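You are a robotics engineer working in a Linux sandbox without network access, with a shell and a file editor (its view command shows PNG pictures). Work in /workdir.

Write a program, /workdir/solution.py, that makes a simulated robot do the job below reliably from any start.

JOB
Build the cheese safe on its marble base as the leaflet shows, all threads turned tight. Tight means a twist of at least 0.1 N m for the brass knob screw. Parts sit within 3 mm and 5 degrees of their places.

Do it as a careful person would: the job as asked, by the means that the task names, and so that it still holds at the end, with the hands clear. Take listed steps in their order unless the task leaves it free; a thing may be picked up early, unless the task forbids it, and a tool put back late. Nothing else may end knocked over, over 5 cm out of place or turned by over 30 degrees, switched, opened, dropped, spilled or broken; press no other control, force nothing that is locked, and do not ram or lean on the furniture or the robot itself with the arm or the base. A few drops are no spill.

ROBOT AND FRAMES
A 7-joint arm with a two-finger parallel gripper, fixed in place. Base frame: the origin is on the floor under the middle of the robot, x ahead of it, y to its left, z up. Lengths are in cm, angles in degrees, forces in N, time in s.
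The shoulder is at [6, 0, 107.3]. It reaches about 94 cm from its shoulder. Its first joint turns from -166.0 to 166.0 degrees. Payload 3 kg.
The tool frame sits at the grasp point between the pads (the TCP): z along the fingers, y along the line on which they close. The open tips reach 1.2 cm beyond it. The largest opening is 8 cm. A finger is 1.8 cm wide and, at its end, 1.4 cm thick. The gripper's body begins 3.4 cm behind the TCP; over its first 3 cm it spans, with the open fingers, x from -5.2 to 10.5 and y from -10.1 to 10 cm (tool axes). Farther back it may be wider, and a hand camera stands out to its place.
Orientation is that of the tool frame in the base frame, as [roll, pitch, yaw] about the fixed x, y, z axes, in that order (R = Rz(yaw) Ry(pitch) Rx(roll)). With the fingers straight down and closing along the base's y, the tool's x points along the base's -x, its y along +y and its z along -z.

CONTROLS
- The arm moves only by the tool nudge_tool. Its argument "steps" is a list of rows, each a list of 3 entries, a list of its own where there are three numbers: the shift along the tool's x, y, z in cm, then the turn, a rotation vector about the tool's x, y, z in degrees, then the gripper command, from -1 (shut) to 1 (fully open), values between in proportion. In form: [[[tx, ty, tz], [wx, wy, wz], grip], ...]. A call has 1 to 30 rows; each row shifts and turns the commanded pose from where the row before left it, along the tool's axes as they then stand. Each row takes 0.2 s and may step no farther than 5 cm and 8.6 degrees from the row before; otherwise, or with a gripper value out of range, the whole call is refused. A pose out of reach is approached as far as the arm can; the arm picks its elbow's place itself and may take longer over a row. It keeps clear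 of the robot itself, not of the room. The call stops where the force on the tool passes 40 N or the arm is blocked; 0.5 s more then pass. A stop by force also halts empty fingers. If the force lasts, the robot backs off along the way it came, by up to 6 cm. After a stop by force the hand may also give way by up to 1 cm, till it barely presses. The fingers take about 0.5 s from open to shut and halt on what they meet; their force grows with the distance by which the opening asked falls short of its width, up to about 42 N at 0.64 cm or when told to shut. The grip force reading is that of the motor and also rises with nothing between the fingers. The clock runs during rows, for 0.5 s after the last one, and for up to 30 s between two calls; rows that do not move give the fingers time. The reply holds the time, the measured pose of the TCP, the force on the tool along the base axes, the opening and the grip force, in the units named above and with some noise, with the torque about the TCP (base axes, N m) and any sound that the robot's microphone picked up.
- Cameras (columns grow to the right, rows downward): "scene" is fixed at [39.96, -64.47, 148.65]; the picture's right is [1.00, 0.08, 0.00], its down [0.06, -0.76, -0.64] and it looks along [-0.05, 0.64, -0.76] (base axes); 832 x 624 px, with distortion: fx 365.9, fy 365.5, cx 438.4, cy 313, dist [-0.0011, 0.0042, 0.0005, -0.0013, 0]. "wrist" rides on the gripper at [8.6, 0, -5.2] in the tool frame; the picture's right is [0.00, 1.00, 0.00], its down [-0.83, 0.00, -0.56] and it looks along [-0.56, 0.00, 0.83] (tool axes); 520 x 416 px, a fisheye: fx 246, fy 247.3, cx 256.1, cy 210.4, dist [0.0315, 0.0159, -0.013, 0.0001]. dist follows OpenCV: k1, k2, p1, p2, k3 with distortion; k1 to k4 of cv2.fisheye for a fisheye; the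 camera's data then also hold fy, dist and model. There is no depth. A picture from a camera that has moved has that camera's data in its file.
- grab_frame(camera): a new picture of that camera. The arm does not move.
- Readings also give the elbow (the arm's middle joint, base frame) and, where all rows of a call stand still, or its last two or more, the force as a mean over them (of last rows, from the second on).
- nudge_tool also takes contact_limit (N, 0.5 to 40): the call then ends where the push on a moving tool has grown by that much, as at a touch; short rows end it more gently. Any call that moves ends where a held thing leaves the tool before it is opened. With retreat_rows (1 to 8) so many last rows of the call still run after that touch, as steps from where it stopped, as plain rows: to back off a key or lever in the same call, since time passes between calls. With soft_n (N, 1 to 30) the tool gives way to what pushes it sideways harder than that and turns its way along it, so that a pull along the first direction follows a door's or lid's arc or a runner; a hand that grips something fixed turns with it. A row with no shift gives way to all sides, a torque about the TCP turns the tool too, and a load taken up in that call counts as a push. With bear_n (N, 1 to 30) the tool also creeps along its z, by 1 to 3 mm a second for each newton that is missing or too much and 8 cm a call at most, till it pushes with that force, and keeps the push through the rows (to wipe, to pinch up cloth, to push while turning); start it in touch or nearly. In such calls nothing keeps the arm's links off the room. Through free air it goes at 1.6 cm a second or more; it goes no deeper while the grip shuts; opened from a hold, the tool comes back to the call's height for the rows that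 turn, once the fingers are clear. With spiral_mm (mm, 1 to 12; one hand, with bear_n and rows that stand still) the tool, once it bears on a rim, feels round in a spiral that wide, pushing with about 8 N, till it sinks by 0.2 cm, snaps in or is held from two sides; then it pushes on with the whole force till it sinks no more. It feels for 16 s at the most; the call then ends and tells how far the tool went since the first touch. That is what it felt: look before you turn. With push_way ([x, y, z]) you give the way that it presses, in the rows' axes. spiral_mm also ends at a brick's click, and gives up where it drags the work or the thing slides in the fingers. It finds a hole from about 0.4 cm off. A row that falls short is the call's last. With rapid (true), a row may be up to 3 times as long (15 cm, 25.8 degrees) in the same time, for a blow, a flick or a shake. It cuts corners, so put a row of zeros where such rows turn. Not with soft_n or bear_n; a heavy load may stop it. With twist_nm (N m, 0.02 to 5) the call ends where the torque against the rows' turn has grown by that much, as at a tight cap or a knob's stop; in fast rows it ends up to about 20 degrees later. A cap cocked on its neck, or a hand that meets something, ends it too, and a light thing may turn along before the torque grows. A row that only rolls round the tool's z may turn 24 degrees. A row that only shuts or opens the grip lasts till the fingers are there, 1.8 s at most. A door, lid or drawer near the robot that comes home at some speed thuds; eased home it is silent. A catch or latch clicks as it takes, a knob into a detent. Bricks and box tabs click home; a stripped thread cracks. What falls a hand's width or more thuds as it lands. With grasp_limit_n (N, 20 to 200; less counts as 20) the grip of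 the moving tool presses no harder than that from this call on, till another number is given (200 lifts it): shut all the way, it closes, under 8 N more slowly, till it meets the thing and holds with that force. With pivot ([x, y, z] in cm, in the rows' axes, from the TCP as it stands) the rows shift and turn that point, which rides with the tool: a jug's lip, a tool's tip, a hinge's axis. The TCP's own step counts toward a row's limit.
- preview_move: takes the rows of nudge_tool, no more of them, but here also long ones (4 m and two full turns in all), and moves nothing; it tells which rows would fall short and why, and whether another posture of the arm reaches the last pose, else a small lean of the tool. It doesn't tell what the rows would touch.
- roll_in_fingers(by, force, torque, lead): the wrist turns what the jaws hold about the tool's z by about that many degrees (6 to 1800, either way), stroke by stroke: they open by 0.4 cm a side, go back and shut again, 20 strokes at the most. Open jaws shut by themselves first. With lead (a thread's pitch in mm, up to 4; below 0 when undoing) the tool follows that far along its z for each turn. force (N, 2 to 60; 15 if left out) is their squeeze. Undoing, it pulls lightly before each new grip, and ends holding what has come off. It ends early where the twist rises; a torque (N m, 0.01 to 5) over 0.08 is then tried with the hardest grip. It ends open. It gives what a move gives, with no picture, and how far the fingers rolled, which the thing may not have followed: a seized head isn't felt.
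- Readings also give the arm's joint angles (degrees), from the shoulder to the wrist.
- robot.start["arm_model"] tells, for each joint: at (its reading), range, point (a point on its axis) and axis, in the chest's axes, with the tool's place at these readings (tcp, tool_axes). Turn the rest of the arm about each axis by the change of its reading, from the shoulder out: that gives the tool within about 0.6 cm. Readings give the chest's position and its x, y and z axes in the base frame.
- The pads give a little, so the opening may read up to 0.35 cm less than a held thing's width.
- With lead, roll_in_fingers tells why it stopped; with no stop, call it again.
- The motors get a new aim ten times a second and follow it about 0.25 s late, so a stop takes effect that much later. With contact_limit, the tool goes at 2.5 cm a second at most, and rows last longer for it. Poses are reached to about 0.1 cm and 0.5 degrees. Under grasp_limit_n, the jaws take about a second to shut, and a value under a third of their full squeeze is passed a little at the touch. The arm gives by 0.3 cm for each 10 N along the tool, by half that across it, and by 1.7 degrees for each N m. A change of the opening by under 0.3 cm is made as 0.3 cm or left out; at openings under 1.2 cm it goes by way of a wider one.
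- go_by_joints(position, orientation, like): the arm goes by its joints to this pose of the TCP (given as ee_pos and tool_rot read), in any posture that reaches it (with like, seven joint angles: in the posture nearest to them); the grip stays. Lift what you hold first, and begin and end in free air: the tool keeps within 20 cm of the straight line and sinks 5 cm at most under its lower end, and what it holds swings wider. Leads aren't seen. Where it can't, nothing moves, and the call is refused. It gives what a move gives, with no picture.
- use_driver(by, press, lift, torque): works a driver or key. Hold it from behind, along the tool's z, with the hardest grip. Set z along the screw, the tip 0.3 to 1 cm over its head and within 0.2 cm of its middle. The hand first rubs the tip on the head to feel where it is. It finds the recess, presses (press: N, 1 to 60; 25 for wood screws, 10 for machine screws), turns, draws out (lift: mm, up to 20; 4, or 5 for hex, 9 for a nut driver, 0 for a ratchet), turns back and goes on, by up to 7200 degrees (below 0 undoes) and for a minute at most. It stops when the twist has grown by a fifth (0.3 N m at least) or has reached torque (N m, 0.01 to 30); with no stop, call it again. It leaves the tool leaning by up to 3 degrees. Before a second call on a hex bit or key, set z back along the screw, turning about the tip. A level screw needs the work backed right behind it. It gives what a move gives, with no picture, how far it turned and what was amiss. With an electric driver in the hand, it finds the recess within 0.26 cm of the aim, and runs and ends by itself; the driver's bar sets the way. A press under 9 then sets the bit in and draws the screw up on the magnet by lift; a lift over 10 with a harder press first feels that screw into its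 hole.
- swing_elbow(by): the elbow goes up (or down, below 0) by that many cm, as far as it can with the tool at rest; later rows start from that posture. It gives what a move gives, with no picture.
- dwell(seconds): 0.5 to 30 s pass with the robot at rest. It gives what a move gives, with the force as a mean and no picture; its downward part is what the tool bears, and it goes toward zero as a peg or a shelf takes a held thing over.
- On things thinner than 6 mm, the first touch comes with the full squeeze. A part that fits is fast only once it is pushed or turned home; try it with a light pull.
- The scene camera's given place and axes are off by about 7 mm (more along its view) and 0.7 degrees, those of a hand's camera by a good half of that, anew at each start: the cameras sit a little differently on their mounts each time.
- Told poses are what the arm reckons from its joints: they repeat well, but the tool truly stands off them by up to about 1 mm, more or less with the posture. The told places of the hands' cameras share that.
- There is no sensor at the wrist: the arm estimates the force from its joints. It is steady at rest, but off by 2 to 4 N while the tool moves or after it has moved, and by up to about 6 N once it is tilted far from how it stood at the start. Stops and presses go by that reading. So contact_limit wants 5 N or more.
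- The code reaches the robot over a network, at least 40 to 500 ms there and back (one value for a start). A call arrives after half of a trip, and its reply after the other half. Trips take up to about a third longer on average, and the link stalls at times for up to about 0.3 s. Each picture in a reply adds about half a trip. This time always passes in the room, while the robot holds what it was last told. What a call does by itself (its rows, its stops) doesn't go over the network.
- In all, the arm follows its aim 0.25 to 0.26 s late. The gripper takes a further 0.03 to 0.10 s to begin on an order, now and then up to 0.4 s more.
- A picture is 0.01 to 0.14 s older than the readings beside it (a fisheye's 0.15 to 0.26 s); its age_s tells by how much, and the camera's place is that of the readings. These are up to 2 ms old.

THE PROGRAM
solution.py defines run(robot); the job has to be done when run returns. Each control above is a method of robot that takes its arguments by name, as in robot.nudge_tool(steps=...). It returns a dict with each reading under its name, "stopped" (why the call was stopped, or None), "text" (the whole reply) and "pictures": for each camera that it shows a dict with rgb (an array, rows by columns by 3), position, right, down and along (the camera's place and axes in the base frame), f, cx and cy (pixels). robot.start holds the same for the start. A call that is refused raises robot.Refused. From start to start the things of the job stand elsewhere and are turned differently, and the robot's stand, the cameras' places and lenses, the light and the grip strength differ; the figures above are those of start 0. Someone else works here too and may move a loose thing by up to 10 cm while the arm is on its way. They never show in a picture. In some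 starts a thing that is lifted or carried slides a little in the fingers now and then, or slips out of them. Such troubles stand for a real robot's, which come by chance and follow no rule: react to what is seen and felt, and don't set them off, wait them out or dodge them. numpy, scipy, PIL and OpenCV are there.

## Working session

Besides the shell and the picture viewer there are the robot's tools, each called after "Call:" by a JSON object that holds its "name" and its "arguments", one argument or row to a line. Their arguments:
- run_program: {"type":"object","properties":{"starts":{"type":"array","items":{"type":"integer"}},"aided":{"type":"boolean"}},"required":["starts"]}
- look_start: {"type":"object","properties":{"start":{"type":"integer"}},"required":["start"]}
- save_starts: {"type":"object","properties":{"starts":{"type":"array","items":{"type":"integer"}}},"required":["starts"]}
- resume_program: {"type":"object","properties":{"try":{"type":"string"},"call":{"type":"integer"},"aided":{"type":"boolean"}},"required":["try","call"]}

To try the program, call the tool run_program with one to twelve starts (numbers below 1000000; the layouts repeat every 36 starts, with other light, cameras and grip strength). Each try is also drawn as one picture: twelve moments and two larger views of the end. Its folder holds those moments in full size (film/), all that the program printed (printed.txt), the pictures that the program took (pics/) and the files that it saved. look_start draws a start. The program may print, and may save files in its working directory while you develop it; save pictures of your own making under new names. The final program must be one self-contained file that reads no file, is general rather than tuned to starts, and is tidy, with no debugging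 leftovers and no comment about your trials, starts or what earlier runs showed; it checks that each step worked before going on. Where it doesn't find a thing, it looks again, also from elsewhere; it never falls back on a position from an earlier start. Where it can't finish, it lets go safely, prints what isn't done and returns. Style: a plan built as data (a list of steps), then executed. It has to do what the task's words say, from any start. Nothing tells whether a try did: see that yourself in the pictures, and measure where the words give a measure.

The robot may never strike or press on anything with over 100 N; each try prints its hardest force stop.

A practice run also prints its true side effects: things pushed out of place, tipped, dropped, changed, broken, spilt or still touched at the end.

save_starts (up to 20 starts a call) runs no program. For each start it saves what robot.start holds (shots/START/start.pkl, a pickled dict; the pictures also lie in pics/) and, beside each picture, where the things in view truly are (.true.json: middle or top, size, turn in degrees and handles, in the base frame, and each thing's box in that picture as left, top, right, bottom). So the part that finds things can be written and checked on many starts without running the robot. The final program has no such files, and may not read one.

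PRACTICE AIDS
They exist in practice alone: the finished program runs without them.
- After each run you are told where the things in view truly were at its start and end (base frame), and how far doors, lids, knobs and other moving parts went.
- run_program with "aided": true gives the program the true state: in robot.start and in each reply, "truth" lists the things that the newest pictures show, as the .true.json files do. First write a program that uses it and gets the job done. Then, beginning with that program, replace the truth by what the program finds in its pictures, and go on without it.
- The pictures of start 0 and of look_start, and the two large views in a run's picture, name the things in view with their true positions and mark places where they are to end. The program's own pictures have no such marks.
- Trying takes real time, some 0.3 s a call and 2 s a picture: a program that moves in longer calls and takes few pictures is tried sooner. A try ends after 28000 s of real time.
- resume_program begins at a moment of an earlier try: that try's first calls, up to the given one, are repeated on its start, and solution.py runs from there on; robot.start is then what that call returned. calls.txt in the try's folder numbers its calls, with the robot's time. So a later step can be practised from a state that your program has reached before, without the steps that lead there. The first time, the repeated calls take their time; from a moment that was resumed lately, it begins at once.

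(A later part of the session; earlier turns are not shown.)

```bash
cd /workdir; ls; wc -l src/*.py; ls runs | tail -12; cat dev/ev.sh
```

```text
dev
pics
runs
shots
solution.py
src
src_v1
src_v2
start0
view
   107 src/a_geometry.py
   151 src/b_shapes.py
   147 src/c_parts.py
   233 src/d_vision.py
   188 src/e_search.py
   225 src/e_tracing.py
   265 src/f_arm.py
   467 src/g_bench.py
   838 src/h_hands.py
   273 src/i_job.py
  2894 total
065_start54
065_start56
065_start57
065_start58
066_start50
066_start54
066_start59
066_start60
066_start61
066_start62
066_start63
066_start64
#!/bin/bash
# events of a run
grep -v '^  \. \|^   view\|^   fit\|^elbow\|^TRUTH .* \[\]$' runs/$1/trace.txt | awk '/^guess/{n++; if(n>1) next; sub(/\) \(.*/,""); } !/^guess/{n=0} {print}' | cut -c1-${2:-110}
```

```bash
cd /workdir; cat src/i_job.py
```

```text
# --------------------------------------------------------------------------------------- job

# For the parts that go over the rod: the height of the foot at the end, and the farthest that it may drop.
ON_ROD = {"sleeve": (SLAB, 11), "shelf": (SLAB + SLEEVE_HIGH, 7), "roof": (ROOF_SEAT, 0), "knob": (KNOB_SEAT, 0.3)}
TWIST = 0.35            # N m, for the knob screw


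class Job:
    """The steps of the job. Each raises Trouble if it did not work, and can then be run again."""

    def __init__(self, robot):
        self.robot, self.arm = robot, Arm(robot)
        self.bench = Bench(self.arm)
        self.hands = Hands(self.bench)
        self.base = self.views = None

    def find_base(self):
        bench = self.bench
        self.views = bench.survey()
        bench.things, bench.table_z = [], table_height_of(self.views)
        bench.table_tint = table_tint_of(self.views, bench.table_z)
        if not bench.discover("base", bench.chart(self.views), rough=True):
            raise Trouble("the base was not found")
        self.base = bench.one("base")
        if not bench.calibrate():
            raise Trouble("the base could not be measured")
        for view in self.views:
            view.tool = skewed(view.tool, self.arm.skew)

    def find_parts(self):
        bench = self.bench
        chart = bench.chart(self.views or bench.survey(turned=-8))
        self.views = None
        bench.find_table(chart)
        missing = [kind for kind in LOOKS if not bench.all(kind) and not bench.discover(kind, chart)]
        if set(missing) - {"leaflet"}:
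            raise Trouble("not found: " + ", ".join(missing))

    def slide_on(self, kind):
        """Puts a part over the rod; first slides the base aside if the rod is in the arm's way to it."""
        hands, part, (height, drop) = self.hands, self.bench.one(kind), ON_ROD[kind]
        seats = Seat(self.base, Pose(height * Z), ROD_TOP - height, drop).turned(90 if kind == "roof" else 30)
        if kind != "knob" and not (part.carrier or part.lost or part.fallen):
            if kind == "roof":      # in the hand it hides most of the view
                self.views_round(self.base, 45)
            hands.make_way(self.base, lambda: 0.1 - hands.best_grasp(part, seats, -1)[0], 12, *BY_ROD)
        hands.transfer(part, seats)

    def make_room(self):
        """Brings the base within reach, and slides the knob away if the safe would leave no room to take it."""
        knob = self.bench.one("knob")
        self.hands.bring_base_near()

        def lack():
            return 4.8 - norm(np.maximum(np.abs(self.base.pose.inverse()(knob.pose.p)[:2]) - 9.2, 0))

        self.hands.make_way(knob, lack, 9, [grasp for _, grasp in grasps_of(knob, Pose())], HANDLING["knob"].width)

    def next_of(self, kind):
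        """Of the parts of a kind that are not in the safe, one that is astray but not hemmed in, or the nearest."""
        return min((part for part in self.bench.all(kind) if part.lost or part.carrier is not self.base),
                   key=lambda part: (part.hemmed_in, isinstance(part.carrier, Thing) and not part.lost,
                                     norm(part.pose.p - SHOULDER)))

    def views_round(self, thing, *yaws):
        self.arm.grip(OPEN)
        return [self.hands.see(thing, lambda: Pose(thing.pose.p, pointing(azimuth(thing.pose.p) + yaw)))
                for yaw in yaws or (-35, 55, 145)]

    def read_grooves(self):
        """Finds which way each post's grooves face."""
        bench, stand = self.bench, self.bench.one("stand")
        views = self.views_round(stand)
        for post in bench.load(stand):
            fits = [bench.fit(post, views, (0.15, 0.15, 0.03, 0.5, 0.5, 2), post.pose @ Pose.upright((0, 0, 0), yaw))
                    for yaw in range(0, 360, 90)]
            post.pose = max(fits, key=lambda fit: fit.quality).pose
            bench.mend_grooves(post, views)

    def set_post(self, corner):
        x, y = corner
        place = Pose.upright((x, y, SOCKET_FLOOR), heading((-x, -y)) - 45)
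        self.hands.transfer(self.next_of("post"), [Seat(self.base, place, SLAB - SOCKET_FLOOR)])

    def measure_leans(self):
        """Measures how the posts lean in their sockets, and returns the views."""
        bench, views = self.bench, self.views_round(self.base)
        for post in bench.all("post"):
            post.pose = bench.fit(post, views, (0.02, 0.02, 0.02, 0.5, 0.5, 1), moves=LEANT_IN_HOLE, enough=0.75).pose
        self.hands.troubled = False
        return views

    def check_posts(self):
        """Measures the posts, and sets one anew if its grooves do not face the other posts."""
        bench = self.bench
        for corner in CORNERS:
            if all(post.lost or post.carrier is not self.base or norm(post.place.p[:2] - corner) > 2
                   for post in bench.all("post")):
                self.set_post(corner)
        views = self.measure_leans()
        for post in bench.all("post"):
            if bench.mend_grooves(post, views):
                post.hand_to(None)
                post.fallen = True
                raise Trouble("a post is turned the wrong way")

    def bring_rack_near(self):
        """Draws the rack nearer by its nearest panel if the hand could not get at the farthest."""
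        rack, rule = self.bench.one("rack"), HANDLING["panel"]
        panels = sorted(self.bench.load(rack), key=lambda panel: norm(panel.pose.p - SHOULDER))
        if panels:
            tops = [(*panel.place.p[:2], RACK_HIGH + rule.height + 0.9) for panel in panels]
            grasps = [panels[0].place @ Pose(rule.height * Z, pointing(yaw)) for yaw in (0, 180)]
            most = int(9 - 2 * norm(rack.slid)) / 2     # it has to end within 5 cm of its place
            self.hands.make_way(rack, lambda: lack_of_reach(rack.pose(tops)), most, grasps, rule.width, panels[0])

    def set_panel(self, side):
        self.bring_rack_near()
        panel = self.next_of("panel")
        if self.hands.troubled and panel.carrier is self.bench.one("rack") and not panel.lost:
            self.measure_leans()
        tops = [min((post.place(POST_HIGH * Z) for post in self.bench.all("post")),
                    key=lambda top: norm(top[:2] - CORNERS[corner % 4])) for corner in (side, side + 1)]
        place = Pose.upright((*(tops[0] + tops[1])[:2] / 2, SLAB), heading(tops[1] - tops[0]))
        self.hands.transfer(panel, Seat(self.base, place, POST_TOP - SLAB, 3).turned(180))

    def bring_block_near(self):
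        """Draws the screwdriver's block nearer if the hand could not lift the screwdriver out."""
        block, driver = self.bench.one("block"), self.bench.one("driver")
        if driver.carrier is block:
            self.hands.make_way(block, lambda: lack_of_reach(driver.pose(DRIVER_OUT)), 9, *BY_BLOCK)

    def push_block_back(self):
        block = self.bench.one("block")
        if norm(block.slid) > 2.5:
            self.hands.slide(block, -block.slid, *BY_BLOCK)

    def set_screw(self):
        """Puts the screw into the knob, turns it down with the fingers and feels how high its head stands."""
        arm, hands, base, screw = self.arm, self.hands, self.base, self.bench.one("screw")
        self.bring_block_near()
        if screw not in self.bench.memory:
            self.bench.memorise(screw, [0.7 * screw.pose.p + 0.3 * base.pose.p, base.pose.p])
        hands.transfer(screw, Seat(base, Pose((KNOB_TOP - 0.9) * Z), 0.9, 0.4).turned(30))

        def tool():
            return Pose(base.pose((KNOB_TOP + 1.75) * Z), pointing(azimuth(base.pose.p) + 45))

        hands.see(base, tool)
        arm.grip(2.2)
        arm.creep(tool().raised(3))
        self.bench.confirm(base, arm.picture(), 0.15)
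        arm.move(tool().raised(3))
        arm.creep(tool())
        arm.grip(0)
        if arm.width < 0.25:
            screw.lost = True
            raise Trouble("the screw is not in the knob")
        for _ in range(3):
            arm.note(self.robot.roll_in_fingers(by=720, force=15, torque=0.06, lead=0.8))
            if arm.stopped:
                break
        arm.grip(2.2)
        arm.lift(4, 9)
        top = hands.touch(base.pose((KNOB_TOP + 0.4) * Z), tool().R) - KNOB_TOP
        dbg("screw top", top)
        screw.lost = top < 0.15
        if not 0.15 < top < 0.65:
            raise Trouble("the screw did not run in")
        screw.place = Pose((KNOB_TOP - 1.3) * Z)

    def take_driver(self):
        """Takes the screwdriver from its block, along its axis."""
        arm, bench, hands, driver = self.arm, self.bench, self.hands, self.bench.one("driver")
        if driver.home:
            hands.transfer(driver, hands.rests(driver))
        self.bring_block_near()
        arm.grip(OPEN)
        views = []
        for yaw in (0, 90):
            R = min((pointing(driver.pose.yaw + yaw + flip) for flip in (0, 180)),
                    key=lambda R: abs(wrist_roll(Pose(driver.pose.p, R)) - 45))
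            views.append(hands.see(driver, lambda: Pose(driver.pose.p - 2 * toward(hand_yaw(R)), R)))
        driver.home = driver.home or Seat(driver.carrier, driver.place, BLOCK_HIGH - driver.place.p[2], 0.5)
        bench.fit_lean(driver, views, 0)
        hands.pick(driver, driver.home.turned(180))

    def tighten(self):
        arm, bench, hands, base, driver = self.arm, self.bench, self.hands, self.base, self.bench.one("driver")
        rule = HANDLING["driver"]
        self.take_driver()

        def tool(offset=np.zeros(3)):
            R = pointing(azimuth(base.pose.p) + 45)
            return Pose(base.pose(offset + (KNOB_TOP + 1.0) * Z) - R @ driver.place.p, R)

        def check_hold(view):
            hands.measure_hold(driver, view)
            if arm.width < rule.width - 0.3 or tilt_of(driver.place) > 3:
                raise Trouble("the screwdriver has shifted in the fingers")

        check_hold(hands.see(base, tool))
        for offset in OFFSETS[:6]:
            arm.creep(tool())
            view = arm.picture()
            check_hold(view)
            bench.confirm(base, view, 0.15)
            arm.move(tool(offset))
            reply = self.robot.use_driver(by=720, press=10, lift=4, torque=TWIST)
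            arm.note(reply)
            depth = driver.pose.p[2] - base.pose.p[2] - KNOB_TOP
            dbg("driven", reply.get("turned"), arm.stopped, depth)
            arm.move(arm.aim.raised(1.5))
            if "twist" in (reply["stopped"] or "") and depth < 0.7:
                return
        raise Trouble("the screw did not come tight")

    def return_driver(self):
        driver = self.bench.one("driver")
        self.hands.transfer(driver, self.hands.rests(driver))

    def withdraw(self):
        """Sets down what the hand still holds, and takes the hand up and away."""
        if self.hands.held:
            self.hands.put_away(self.hands.held)
        if self.bench.table:
            self.bench.fly(self.arm.aim)


PLAN = [("find the base", Job.find_base),
        ("find the parts", Job.find_parts),
        ("slide the sleeve over the rod", Job.slide_on, "sleeve"),
        ("slide the shelf over the rod", Job.slide_on, "shelf"),
        ("make room to work", Job.make_room),
        ("see how the posts are turned", Job.read_grooves),
        *[(f"set post {i + 1}", Job.set_post, corner) for i, corner in enumerate(CORNERS)],
        ("check the posts", Job.check_posts),
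        *[(f"slide in panel {side + 1}", Job.set_panel, side) for side in range(4)],
        ("put on the roof", Job.slide_on, "roof"),
        ("put on the knob", Job.slide_on, "knob"),
        ("run the screw into the knob", Job.set_screw),
        ("tighten the screw", Job.tighten),
        ("put the screwdriver back", Job.return_driver),
        ("push its block back", Job.push_block_back),
        ("take the hand away", Job.withdraw)]


def attempt(job, name, step, *arguments):
    """Runs a step until it has worked, twelve times at the most; tells whether it did."""
    dbg_step(job, name)
    for failures in range(12):
        try:
            if failures:
                job.hands.recover()
            job.hands.take_stock()
            step(job, *arguments)
            return True
        except Exception as trouble:        # whatever it is, the hand has to get clear and try again
            print(f"{name}: {trouble}")
            dbg_trouble(name, trouble)
    return False


def run(robot):
    job = Job(robot)
    for index, entry in enumerate(PLAN):
        if not attempt(job, *entry):
            attempt(job, *PLAN[-1])
            print("Not done: " + "; ".join(name for name, *_ in PLAN[index:-1]) + ".")
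            return
    print("The cheese safe is built.")
```

```bash
cd /workdir; cat src/h_hands.py
```

```text
# ---------------------------------------------------------------------------------- handling

class Handling(NamedTuple):
    """How a kind of part is held."""
    height: float       # of the grasp point over the foot of the standing part
    ledge: float        # of the surface under the fingertips over that foot
    width: float        # that the fingers read when they hold it
    opening: float      # of the fingers as they come in
    yaws: range         # the hand's possible headings in the part's frame
    tilts: tuple        # the hand's possible tilts
    play: tuple         # how much the part may shift and turn in the fingers, in the tool's axes
    pinches: tuple      # the heights at which it can be taken when it has fallen over


ANY_YAW, ANY_TILT = range(0, 360, 10), (0, 10, 15, -10, -15, -20, -24, -28, -32, -36, -40, -45)
ROUND_PLAY = (0.3, 0.1, 0.05, 0.5, 1, 0)
HANDLING = {
    "sleeve": Handling(3.3, 0.0, 2.3, 4.0, ANY_YAW, ANY_TILT, ROUND_PLAY, (2.1, 3.3)),
    "shelf": Handling(2.1, 0.6, 2.7, 4.4, ANY_YAW, ANY_TILT, ROUND_PLAY, ()),
    "post": Handling(10.5, 0.0, 2.17, 3.6, range(0, 360, 90), (0,), (0.2, 0.1, 0.04, 0.7, 1, 1), (8, 10.5, 6, 3)),
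    "panel": Handling(9.8, 0.0, 0.55, 2.2, range(180, 181), (0,), (0.2, 0.03, 0.04, 0.3, 0.7, 0.3), ()),
    "roof": Handling(2.55, ROOF_PLATE, 4.27, 6.4, ANY_YAW, ANY_TILT, (0.2, 0.1, 0.04, 0.3, 0.7, 1), ()),
    "knob": Handling(1.6, 0.0, 3.3, 5.0, ANY_YAW, ANY_TILT, ROUND_PLAY, (0.9,)),
    "screw": Handling(2.75, 1.3, 0.9, 2.4, range(0, 360, 5), (10, -10), (0.15, 0.05, 0.03, 0, 0, 0), (1.45, 0.6)),
    "driver": Handling(17.7, 0.0, 3.15, 5.0, range(90, 360, 180), (0,), (0.1, 0.05, 0.04, 0.7, 1, 0), (16.5, 18)),
}
# The turns that leave a part as it was.
SYMMETRIES = {"sleeve": [UPSIDE_DOWN], "post": [UPSIDE_DOWN], "panel": [turn(180 * axis) for axis in (X, Y, Z)]}
TOPPLES = {"knob": 98, "screw": 122}       # leans from which a part falls onto its side
# Where on the pads a fallen part may be pinched, in the tool's frame.
PADS = [np.array([x, 0, z]) for x in (0, -0.35, 0.35, -0.62, 0.62) for z in (0, 0.45, 0.75, 0.92)]
ROUGH_OPENING = 3.0     # takes in the screw at any angle
SET_BLIND = {"screw": "rack", "driver": "block"}      # holders that hardly show while such a fallen part is put in
HOLDER_HIGH = {"stand": SLAB, "rack": RACK_HIGH, "block": BLOCK_HIGH}
STEEPEST, STEEPEST_SHUT = np.cos(np.radians(72)), 0.72      # the fingers' least dip; the most of their shutting
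SCOOP_TILT, PAD_STEP = 38, np.array([0, OPEN / 2 + 0.42, -1.15])
SLID_IN_FINGERS = grid(x=(1.0, 0.1), z=(2.0, 0.1), ry=(10, 1)) - (0, 0, 1.5, 0, 0, 0)
SPUN_IN_FINGERS = grid(x=(0.45, 0.15), z=(0.72, 0.12), ry=(7.5, 1.5), rz=(10, 1)) - (0, 0, 0.6, 0, 0, 0)
# Where the hand holds a panel over the posts, in the base's frame.
OVER_SIDES = [SOCKET * toward(yaw) + (POST_TOP + PANEL_HIGH + 0.5) * Z for yaw in range(0, 360, 90)]
DRIVER_OUT = [(HANDLING["driver"].height + BLOCK_HIGH + 0.4) * Z]     # the same for the lifted screwdriver, in its own
# The grasps by which a thing can be slid over the table, and the width that the fingers read.
BY_ROD = [Pose((ROD_TOP - 1.6) * Z, pointing(yaw, tilt)) for yaw in ANY_YAW for tilt in (0, 15, 30)], 1.3
BY_HUB = [Pose((ROOF_SEAT + HANDLING["roof"].height) * Z, pointing(yaw)) for yaw in ANY_YAW], HANDLING["roof"].width
BY_BLOCK = [Pose((0, -4.3, 4.0), pointing(yaw, sign * tilt))
            for yaw, sign in ((90, 1), (-90, -1)) for tilt in range(0, 46, 5)], 5.9
# Sideways offsets that are tried in turn when a part does not go in.
OFFSETS = 0.1 * np.array([(x, y, 0) for x, y in ((0, 0), (0, 0), (0, 1), (0, -1), (1, 0), (-1, 0), (1, 1), (-1, -1),
                                                 (1, -1), (-1, 1), (0, 2), (0, -2), (2, 0), (-2, 0))])


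class Seat(NamedTuple):
    """Where a part can be put. A lift is the part's height over that place."""
    carrier: Thing      # None for the table
    place: Pose
    mouth: float        # the lift at which it enters
    drop: float = 0.0   # the highest lift at which it may be let go

    def pose(self, lift=0.0):
        return (self.carrier.pose @ self.place if self.carrier else self.place).raised(lift)

    def lift_of(self, part):
        return part.pose.p[2] - self.pose().p[2]

    def turned(self, step):
        """The seat with the part turned about its axis by each multiple of the step."""
        return [self._replace(place=self.place @ Pose(R=turn(yaw * Z))) for yaw in range(0, 360, step)]


def poses_of(part):
    """Poses that describe a part equally well: upright ones if any, else with a level y axis if it is round."""
    poses = [turned_about_middle(part.shape, part.pose, R) for R in [np.eye(3)] + SYMMETRIES.get(part.kind, [])]
    if any(pose.lean < 15 for pose in poses) or part.kind not in SPINLESS:
        return [pose for pose in poses if pose.lean < 15] or poses
    return [pose @ Pose(R=turn((heading(pose.R[2]) + spin) * Z))
            for pose in poses for spin in ((0,) if pose.lean < 170 else (0, 30, 60))]


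def lies_flat(pose):
    """Whether a panel's faces are too level for the fingers to shut on them."""
    return abs(pose.R[2, 1]) > STEEPEST_SHUT


def tipped_up(pose, short=0.0):
    """A flat panel, tipped up about its lower long edge to where it can be pinched, or so many degrees less."""
    side = -np.sign(pose.R[2, 1])
    rise = max(0.0, 90 - SCOOP_TILT - short - heading((abs(pose.R[2, 1]), pose.R[2, 2])))
    return pose @ Pose(0.3 * side * Y, turn(rise * side * X)) @ Pose(-0.3 * side * Y)


def scoop(pose, grasp):
    """The poses by which the step behind one finger's pad gets under a flat panel's edge and lifts it.

    The finger presses on a little as it rises, to keep the edge on the step. Shutting does the last 18 degrees.
    """
    R, ahead = tipped_up(pose).R @ grasp.R, -unit(pose.R[:, 2] * (1, 1, 0))
    step = R @ (PAD_STEP * (1, -np.sign(R[2, 1]), 1))
    lip = (grasp.p[0], -0.3 * np.sign(pose.R[2, 1]), PANEL_HIGH)
    edges = [tipped_up(pose, short)(lip) for short in (90, 38, 28, 18)]
    way = [Pose(edge - step + 0.15 * (edge[2] - edges[0][2]) * ahead, R) for edge in edges]
    beside = way[0].shifted(-2.4 * ahead)
    return [beside.raised(4.5), beside] + way


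def panel_grasps(pose):
    """Grasps along the upper long edge of a fallen panel. The camera sees it best from beyond its end."""
    flat = lies_flat(pose)
    for x, tilt in product((0, 1.5, 3, 4.2, 5.2, -1.5, -3, -5.2), (0,) if flat else range(-70, 71, 10)):
        grasp = Pose((x, 0, PANEL_HIGH - 0.7), pointing(180, tilt))
        down = -((tipped_up(pose) if flat else pose) @ grasp).R[2, 2]
        if down > STEEPEST and pose.R[2, 2] > -0.3:
            yield 0.4 * (1 - down) + (0.08 if flat else 0.02) * abs(x) + 0.2 * (x < 0) + 0.004 * abs(tilt), grasp


def grasps_of(part, pose):
    """The ways to hold a part that is at a pose, each as a cost and the tool's pose in the part's frame."""
    rule = HANDLING[part.kind]
    if part.kind == "panel" and part.fallen:
        yield from panel_grasps(pose)
    elif pose.lean < 15 or not rule.pinches:
        deepest = 0.4 * (part.kind == "screw" and part.fallen)      # it may stand free, on its tip
        for tilt, yaw, deeper in product(rule.tilts, rule.yaws, {0, deepest}):
            tips = TIP * np.cos(np.radians(tilt)) + FINGER_HALF * np.sin(np.radians(abs(tilt)))
            height = max(rule.height, rule.ledge + tips + 0.12) - deeper
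            yield 0.006 * abs(tilt) + deepest - deeper, Pose(height * Z, pointing(yaw, tilt))
    else:
        for R in (pointing(yaw, tilt) for yaw in range(0, 360, 90) for tilt in range(-180, 180, 5)):
            _, slope, down = -pose.R[2] @ R
            if down > STEEPEST and abs(slope) < STEEPEST_SHUT:
                for (rank, height), pad in product(enumerate(rule.pinches), PADS):
                    yield 0.4 * (1 - down) + 0.05 * rank + 0.2 * pad @ pad, Pose(height * Z - R @ pad, R)


class Push(NamedTuple):
    """A straight push with the shut fingers."""
    cost: float
    start: Pose         # of the tool
    shift: np.ndarray
    end: Pose           # of the part


def laid_flat(part, pose, level):
    """A lying part's pose once it has come to rest on a level."""
    up = pose.R[:, 1 if part.kind == "panel" else np.abs(pose.R[2]).argmax()]
    flat = turned_about_middle(part.shape, pose, pose.R.T @ swing(up * np.sign(up[2]), Z) @ pose.R)
    return flat.raised(level - flat(part.shape.cloud)[:, 2].min())


class Pusher:
    """Foresees where pushes along a lying part's own axes would take it."""

    RUN_UP, LENGTHS = 0.8, np.arange(0, 36, 0.5)

    def __init__(self, part, scene):
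        self.part, self.relief, cloud = part, Relief(scene, 0), part.shape.cloud
        self.near, self.firm = self.relief.widened(1.25), self.relief.widened(-1.5)
        self.core = np.unique(np.clip(cloud, cloud.min(0) + 0.29, cloud.max(0) - 0.29).round(1), axis=0)
        self.hand = hand_cloud(0)[hand_cloud(0)[:, 2] > -6] - TIP * Z

    def pushes(self, pose):
        """All pushes from a pose."""
        halves, round_ = np.ptp(self.part.shape.cloud, axis=0) / 2, self.part.kind in SPINLESS + ("driver",)
        if round_ and abs(pose.R[2, 2]) > 0.96:
            ways = [(toward(yaw), halves[0]) for yaw in range(0, 360, 30)]
        else:
            ways = [(sign * pose.R[:, index], halves[index]) for index in ((2,) if round_ else range(3))
                    for sign in (1, -1) if abs(pose.R[2, index]) < 0.42 and np.ptp(self.core[:, index]) > 0.1]
        for axis, half in ways:
            yield from self.along(pose, axis, half)

    def along(self, pose, axis, half):
        ahead, middle, core = unit(axis * (1, 1, 0)), pose(self.part.shape.middle), pose(self.core)
        rear, shifts = middle - half * axis, self.LENGTHS[:, None] * ahead
        rear[2] = max(rear[2], self.relief.at(rear + 0.3 * ahead) + 0.3)
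        bodies = core + (shifts + self.LENGTHS[:, None] * max(axis[2], 0) * Z)[:, None]
        levels = self.relief.at(bodies).max(1)
        firm = (self.firm.at(middle + shifts) > levels - 0.1) & (levels > 0)
        open_way = np.logical_and.accumulate(self.relief.gap(bodies) > min(0, self.relief.gap(core)) - 0.05)
        open_way[2:] &= np.logical_and.accumulate(levels > levels[0] - 0.5)[:-2]    # it drops away from the fingers
        propped = (abs(axis[2]) < 0.09) & ~firm[0] & (self.LENGTHS < 7) & (levels > levels[0] - 0.1)
        costs = 8 + self.LENGTHS + 0.5 * np.cumsum(self.near.gap(bodies) < 0)
        left = open_way & (firm | propped) & (self.LENGTHS > 0)
        for lean, yaw in product((0, 13, 26), (0, 180, 90, 270)):
            R = turn(-lean * toward(azimuth(rear) + 90)) @ pointing(heading(ahead) + yaw)
            nose = R @ turn(yaw * Z) @ -X * (1.4 if yaw % 180 else FINGER_HALF)
            tip = (rear - nose - self.RUN_UP * ahead) * (1, 1, 0)
            if not left.any() or spare_roll(Pose(tip, R)) < 25:
                continue
            tips = tip + np.vstack([[0 * ahead], shifts[1:] + self.RUN_UP * ahead])
            heights = np.maximum.accumulate(0.2 - self.relief.gap(self.hand @ R.T + tips[:, None]))
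            radii = np.linalg.norm((tips - SHOULDER)[:, :2], axis=1)
            in_reach = (radii > 30) & (radii < 79 + 0.3 * lean)
            can = np.logical_and.accumulate(in_reach & (heights + nose[2] < rear[2] + 0.05))
            for i in np.flatnonzero(left & can):
                moved, start = pose.shifted(shifts[i]), tip + max(heights[i], rear[2] - 1) * Z - TIP * R[:, 2]
                yield Push(costs[i] + 2 * (yaw % 180 > 0) + 0.1 * lean, Pose(start, R), tips[i] - tip,
                           laid_flat(self.part, moved, levels[i]) if firm[i] else moved)
            left &= ~can

    def looks_free(self, pose):
        """Whether a finger could get under a panel's long edge, or down on both sides of another part."""
        if self.part.kind == "panel":
            spots = pose([(x, 0, z) for x in range(-5, 6, 2) for z in (-0.6, PANEL_HIGH + 0.6)])
            return (spots[:, 2] - self.near.at(spots)).max() > 2.2
        spots = pose(self.part.shape.middle) + 2.5 * np.array([X, Y, -X, -Y])
        return self.near.gap(spots) > 0 and self.firm.at(spots).min() > 0

    def search(self, pose, possible):
        """Where runs of pushes lead, the cheapest first, as (first push, pose). The first push has to be possible."""
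        order, seen, expanded = counter(), set(), set()
        queue = sorted((push.cost, next(order), push, push.end) for push in self.pushes(pose) if possible(push))
        while queue and len(expanded) < 500:
            cost, _, first, end = heappop(queue)
            fine, coarse = (tuple(np.round((end.p - pose.p) / step)) for step in (0.5, 2.5))
            if fine not in seen and self.looks_free(end):
                yield first, end
            for push in self.pushes(end) if coarse not in expanded else ():
                heappush(queue, (cost + push.cost, next(order), first, push.end))
            seen.add(fine)
            expanded.add(coarse)


class Hands:
    """Taking parts and putting them in."""

    def __init__(self, bench):
        self.arm, self.bench = bench.arm, bench
        self.goals = self.bound_for = None      # the seats that the part in hand may go to, and the chosen one
        self.first_hold = None                  # that part's place in the fingers when it was taken
        self.mishaps = 0                        # since then
        self.troubled = False                   # there was one since the posts were measured

    @property
    def held(self):
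        return next(iter(self.bench.load(self.arm)), None)

    def see(self, thing, station=None):
        """Looks at a thing from over it or over a station, and finds it again if it was moved."""
        shows_badly = False
        for _ in range(4):
            was = thing.ground.pose
            view = self.bench.look_from(station() if station else Pose(thing.pose.p, pointing(azimuth(thing.pose.p))))
            if self.bench.confirm(thing.ground, view) or shows_badly:
                return view
            self.bench.find_again(thing.ground)
            shows_badly = norm(thing.ground.pose.p - was.p) < 0.4
        raise Trouble(f"the {thing.ground.kind} could not be measured")

    def take_stock(self):
        """Once the hand is empty, looks at what was moved and at all that it may have shoved along.

        Tells whether there was any such thing.
        """
        doubted = [thing for thing in self.bench.standing() if thing.doubted and thing.carrier is None]
        if self.held or not doubted:
            return False
        thing = min(doubted, key=lambda thing: thing.kind == "base")
        thing.doubted, self.troubled = False, True
        self.arm.grip(OPEN)
        self.see(thing)
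        if not self.take_stock() and thing.kind == "base":
            self.bring_base_near()
        return True

    # Choosing a grasp

    def tip_gap(self, tools, opening, others):
< truncated lines 270-552 >
...HIGH[holder.kind] - part.place.p[2])
        grasp = self.come_near(part, seats)
        opening, (before, *way, tool) = self.way_in(part, part.pose, grasp)
        arm.grip(opening)
        arm.move(before)
        if way:
            self.scoop_up(*way, tool)
        else:
            self.pinch(part, tool)
        dbg("width", part.kind, arm.width)
        if not rule.width - (0.5 if part.fallen else 0.25) < arm.width < rule.width + 0.25:
            arm.grip(opening)
            arm.creep(tool.varied([0, 0, -3, 0, 0, 0]) if way else before)
            part.misses += 1
            part.lost = part.fallen or part.misses > 1
            raise Trouble(f"the fingers missed the {part.kind}")
        # The shutting fingers centre the part between them and square it up.
        miss = Pose() if way else tool.inverse() @ arm.pose
        part.place = self.first_hold = (grasp @ Pose(miss.p * (1, 0, 1), turn(turn_of(miss.R) * Y))).inverse()
        part.carrier, part.misses, self.bound_for, self.mishaps = arm, 0, None, 0
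        if part.kind == "post" and 3 < min(part.pose.lean, 180 - part.pose.lean) < 45:      # it may stick in a pit
            arm.creep(arm.aim.shifted(2.3 * part.pose.R[:, 2] * np.sign(part.pose.R[2, 2])), 15)
        elif holder or part.fallen:
            arm.lift(part.home.mouth + 0.9 if holder else 2)
        if part.kind == "screw" and holder:
            arm.creep(arm.aim.shifted(before.p - tool.p), 15)

    def measure_hold(self, part, view):
        """Measures how a part sits in the fingers; tells whether it could."""
        if self.arm.width < 0.25:
            raise Trouble(f"the {part.kind} is no longer in the fingers")
        view.blockers, grasp, cloud = [], part.place.inverse(), part.shape.cloud
        odd = part.fallen and tilt_of(grasp) > 16
        shape = (FALLEN_SHAPES if odd else HELD_SHAPES)[part.kind]
        play = (0.15, 0.04, 0.15, 0.5, 2, 0) if odd else HANDLING[part.kind].play
        pinch = part.pose(np.clip(grasp.p, cloud.min(0) + 0.2, cloud.max(0) - 0.2))
        level = Pose(pinch, turn((heading(view.tool.R[:, 1]) - 90) * Z))
        if part.kind == "screw":
            fit = fit_pose([view], shape, part.pose, play, level, grid(x=(0.4, 0.05)), 0.7, (3, 2, 1.5))
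        elif part.kind == "driver" and odd:     # with its tip out of sight, only a lean toward a finger shows
            fit = fit_pose([view], shape, part.pose, (0, 0.04, 0, 0.5, 0, 0), level)
        else:
            overlap = max(part.pose(cloud)[:, 2].max() - view.tool.p[2] + 1.5, 0)
            fit = fit_pose([view], shape, part.pose, play, level, SLID_IN_FINGERS[SLID_IN_FINGERS[:, 2] > -overlap])
        if part.kind == "roof" and fit.quality < 0.8:
            fit = fit_pose([view], shape, part.pose, (0.1, 0.1, 0.1, 0.3, 0.7, 1), level, SPUN_IN_FINGERS)
        if part.kind == "panel" and not odd:    # the joints of its frame can pass for its corners
            still = fit_pose([view], shape, part.pose, (0.05, 0.03, 0.04, 0.3, 0.2, 0.3), level, reaches=(2.5, 2, 1.5))
            fit = still if still.quality + 0.17 > fit.quality else fit
        dbg_fit(part.kind, [view], shape, part.pose, fit, "held")
        if fit.quality > 0.45:
            part.pose = fit.pose
        return fit.quality > 0.45

    def has_turned(self, part):
        """Whether a part has moved in the fingers. A panel that catches by one end does so with hardly any force."""
        was = part.place
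        seen = self.measure_hold(part, self.arm.picture())
        dbg("turned?", seen, was.gap(part.place))
        return not seen or was.gap(part.place)[0] > 0.4

    # Putting it in

    def points_seen(self, part, carrier, tool):
        """How much of a carrier would show past the part in the fingers."""
        view = self.arm.last_view.imagined(tool, [(part.shape, tool @ part.place)])
        return len(view.sight(self.bench.outline_of(carrier), carrier.pose)[0])

    def lookout(self, part, carrier, tool):
        """A pose near the tool's from which the carrier would show, and how much of it."""
        poses = [within_reach(tool.shifted(by * toward(hand_yaw(tool.R)))) for by in range(3, 22, 2)]
        return max(((pose, self.points_seen(part, carrier, pose)) for pose in poses),
                   key=lambda entry: min(entry[1], 90) - norm(entry[0].p - tool.p))

    def release_lift(self, part, seat):
        """The least lift at which the hand is still clear of what is around a seat."""
        others, opening, lift = self.bench.surroundings(part), HANDLING[part.kind].opening, seat.drop
        while lift > 0.05 and self.ease([seat.pose(lift - 0.1) @ part.place.inverse()], opening, others, 0.45) > 0.45:
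            lift -= 0.1
        return lift

    def insert(self, part):
        """Brings the held part over one of its goals, lowers it until it is in, and lets go."""
        arm, bench = self.arm, self.bench
        seat = self.bound_for = self.best_seat(part, part.place.inverse(), self.goals, bench.surroundings(part))[1]
        if seat is None:
            raise Trouble(f"the {part.kind} has turned in the fingers")
        carrier, between_posts = seat.carrier, part.kind == "panel" and seat.carrier.kind == "base"
        spread = (3 if part.kind == "driver" and part.fallen else 1) * (1 + 0.4 * self.mishaps)

        def tool(lift, offset=np.zeros(3)):
            return seat.pose(lift).shifted(turn(seat.pose().yaw * Z) @ offset) @ part.place.inverse()

        may_show = carrier and part.kind != "roof"
        in_sight = may_show and all(self.points_seen(part, carrier, tool(seat.mouth + over)) > 35
                                    for over in (0.5, HEADROOM))
        if in_sight:
            view = self.see(carrier, lambda: tool(seat.mouth))
        else:
            if may_show and self.lookout(part, carrier, tool(seat.mouth + 6.8))[1] > 60:
                self.see(carrier, lambda: self.lookout(part, carrier, tool(seat.mouth + 6.8))[0])
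            view = bench.look_from(tool(seat.mouth))
        self.measure_hold(part, view)
        bench.fly(tool(seat.mouth))
        arm.creep(tool(seat.mouth + 0.5))
        for offset in spread * OFFSETS @ turn(22 * self.mishaps * Z):
            view = arm.picture()
            seen = self.measure_hold(part, view)
            if between_posts and (not seen or part.place.gap(self.first_hold)[1] > 9):
                raise Trouble("the panel has turned in the fingers")
            if in_sight and not bench.confirm(carrier, view, 0.15) and not self.mishaps:
                raise Trouble(f"the {carrier.kind} is not under the {part.kind}")
            arm.move(tool(seat.mouth + 0.3, offset))
            if not arm.feel(tool(seat.mouth - 0.6, offset), 7, 0.15):
                dbg("stuck", part.kind, offset, seat.pose(seat.mouth).inverse()(part.pose.p))
                if not carrier:
                    return self.let_go(part, seat)
                if part.kind == "knob" and seat.lift_of(part) > seat.mouth - 0.42:
                    arm.feel_round(9)
                    offset = seat.pose().inverse()(part.pose.p) * (1, 1, 0)
                    dbg("spiral", offset, seat.lift_of(part))
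            if seat.lift_of(part) < seat.mouth - 0.42 and not (between_posts and self.has_turned(part)):
                release = self.release_lift(part, seat)
                limit, pace = (9, 0.4) if carrier else (6, 0.15)
                arm.feel(tool(release if release > 0.05 else -0.35, offset), limit, pace)
                dbg("down", part.kind, offset, release, seat.lift_of(part) - release)
                if seat.lift_of(part) < release + 0.25 or not carrier:
                    return self.let_go(part, seat)
            arm.creep(arm.aim.raised(seat.mouth + 0.5 - seat.lift_of(part)), 20)
        carrier.doubted |= not in_sight
        raise Trouble(f"the {part.kind} does not go in")

    def let_go(self, part, seat):
        """Leaves a part in its seat. It counts as lost unless it is then seen there."""
        arm = self.arm
        arm.grip(HANDLING[part.kind].opening)
        part.place, part.carrier, part.fallen = seat.place, seat.carrier, not seat.carrier
        arm.lift(6, 9)
        if part.fallen:
            arm.grip(OPEN)
            part.lost = not self.bench.examine(part)
        elif part.kind != "screw":
            part.lost = not self.sits(part, arm.picture())

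    def sits(self, part, view):
        """Whether a picture shows a part at its place."""
        if part.kind == "screw":
            head = part.pose(np.c_[patch(0.4), np.full(len(patch(0.4)), SCREW_HIGH - 0.1)])
            sign = Clues([view], self.bench.scene(part), part).at(head).mean()
            dbg("screw colour", sign)
            return sign > 0.15
        if part.carrier.kind != "base":
            return self.bench.fit_lean(part, [view], 0.45 if part.kind == "driver" else 0.6)
        fit = self.bench.fit(part, [view], (0.08, 0.08, 0.15, 0, 0, 0))
        return fit.quality > 0.5 and abs(fit.x[2]) < 0.3

    def transfer(self, part, seats):
        """Gets a part into one of the seats, by way of resting places where one grasp won't do."""
        for _ in range(5):
            if part.lost or part.hemmed_in:
                self.retrieve(part)
            if part.carrier is seats[0].carrier:
                return
            if part is not self.held:
                if part.fallen and part.kind in SET_BLIND:
                    self.see(self.bench.one(SET_BLIND[part.kind]))
                self.pick(part, seats)
            self.insert(part)
        raise Trouble(f"the {part.kind} did not get to its place")

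    def touch(self, point, R):
        """The height over the table at which the shut fingertips meet something at a point."""
        arm, tool = self.arm, Pose(point + TIP * Z, R)
        arm.grip(0)
        arm.creep(tool.raised(1.5))
        arm.feel(tool.raised(-0.6), 7, 0.15)
        height = arm.pose.p[2] - TIP - self.bench.table_z
        arm.move(arm.aim.raised(2))
        return height

    # After a mishap

    def recover(self):
        """Gets the hand clear. A part that it still holds is kept at first, then set down, at last just put away."""
        arm, part = self.arm, self.held
        arm.grip(0 if part else min(OPEN, max(arm.opening, arm.width + 1.5)))
        if part and arm.width < 0.25:
            part.hand_to(None)
            part.lost = True
        arm.lift(2.5, 20)
        self.mishaps, self.troubled = self.mishaps + 1, True
        if self.held and self.mishaps > 3:
            self.put_away(part)
            part.lost = True
        elif self.held and self.mishaps > 1:
            self.goals = self.mishaps > 2 and part.fallen and self.beds(part) or self.rests(part)
            self.insert(part)

    def is_seated(self, part, seat):
        """Whether a part that got away is seen in a seat."""
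        carrier, fell = seat.carrier, part.place
        view = self.bench.look_from(Pose(seat.pose().p, pointing(azimuth(fell.p))))
        if carrier.kind in LOOSE_HOLDERS:
            self.bench.confirm(carrier, view)
        was = carrier.pose
        part.place, part.carrier, part.lost = seat.place, carrier, False
        if self.sits(part, view) or self.bench.confirm(carrier, view) and self.sits(part, view):
            part.fallen = False
        else:
            carrier.pose, part.place, part.carrier, part.lost = was, fell, None, True
        return not part.lost

    def retrieve(self, part):
        """Finds a part that got away: in its seat, back in its holder or wherever it fell."""
        arm, bench = self.arm, self.bench
        part.hand_to(None)
        part.hemmed_in = False
        bench.fly(arm.aim)
        arm.grip(OPEN)
        for seat in () if part.misses else (self.bound_for, part.home):
            if seat and seat.carrier and norm((seat.pose().p - part.pose.p)[:2]) < 3 and self.is_seated(part, seat):
                return
        bench.trace(part)

    # Bringing things within reach

    def hold_on(self, base):
        """The grasps by which the safe can be slid, their width, and what the fingers may come close to."""
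        return *(BY_HUB if self.bench.roofed(base) else BY_ROD), *self.bench.load(base)

    def bring_base_near(self):
        """Draws the base nearer if the hand could not get over its far side."""
        base = self.bench.one("base")
        self.make_way(base, lambda: lack_of_reach(base.pose(OVER_SIDES)), 14, *self.hold_on(base))

    def make_way(self, holder, lack, most, *hold):
        """If lack() is above zero, slides a holder over free table, by so much at the most, to where it is not.

        Tells whether it was slid.
        """
        bench, was = self.bench, holder.pose
        if self.held or lack() <= 0:
            return False
        cloud, half = bench.surroundings(holder, *bench.load(holder)).cloud, holder.shape.cloud[:, :2].max(0)

        def merit(shift):
            beyond = [np.abs(was.shifted(share * shift).inverse()(cloud)[:, :2]) - half for share in (0.3, 0.65, 1)]
            corners = was.shifted(shift)([(x, y, 0) for x, y in rectangle(*2 * half)])
            room = min(1.5, min(map(bench.from_edge, corners)) + 1, *(b.max(1).min() for b in beyond))
            if room < 0:
                return -np.inf
            holder.pose = was.shifted(shift)
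            return room - 0.1 * norm(shift) - 3 * max(lack() + 0.5, 0)

        shift = max([np.zeros(3)] + [length * toward(angle) for length in np.linspace(most / 9, most, 9)
                                     for angle in range(0, 360, 15)], key=merit)
        dbg("make way", holder.kind, shift, merit(shift), lack())
        holder.pose = was
        if shift.any():
            self.slide(holder, shift, *hold)
        return shift.any()

    def slide(self, holder, shift, grasps, width, *gripped):
        """Slides a holder over the table by one of the grasps, given in its frame."""
        arm, bench, opening = self.arm, self.bench, min(OPEN, width + 2)
        others = bench.surroundings(holder, *gripped)

        def merit(grasp):
            tool = holder.pose @ grasp
            return (min(self.ease([tool], opening, others), spare_reach(tool.shifted(shift)))
                    - 0.002 * abs(wrist_roll(tool)) - 0.004 * tilt_of(tool))

        grasp = max(grasps, key=merit)
        dbg("slide", holder.kind, shift, merit(grasp), tilt_of(grasp))
        arm.grip(opening)
        self.see(holder, lambda: holder.pose @ grasp)
        arm.creep(within_reach((holder.pose @ grasp).raised(4), 0.3))
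        arm.creep(holder.pose @ grasp)
        arm.grip(0)
        start = arm.pose.p
        if abs(arm.width - width) < 0.3:
            arm.feel(arm.aim.shifted(shift), 30, 0.25)
        arm.grip(opening)
        moved = (arm.pose.p - start) * (1, 1, 0)
        holder.pose, holder.slid = holder.pose.shifted(moved), holder.slid + moved
        arm.lift(5, 9)
        self.see(holder, lambda: holder.pose @ grasp)
```

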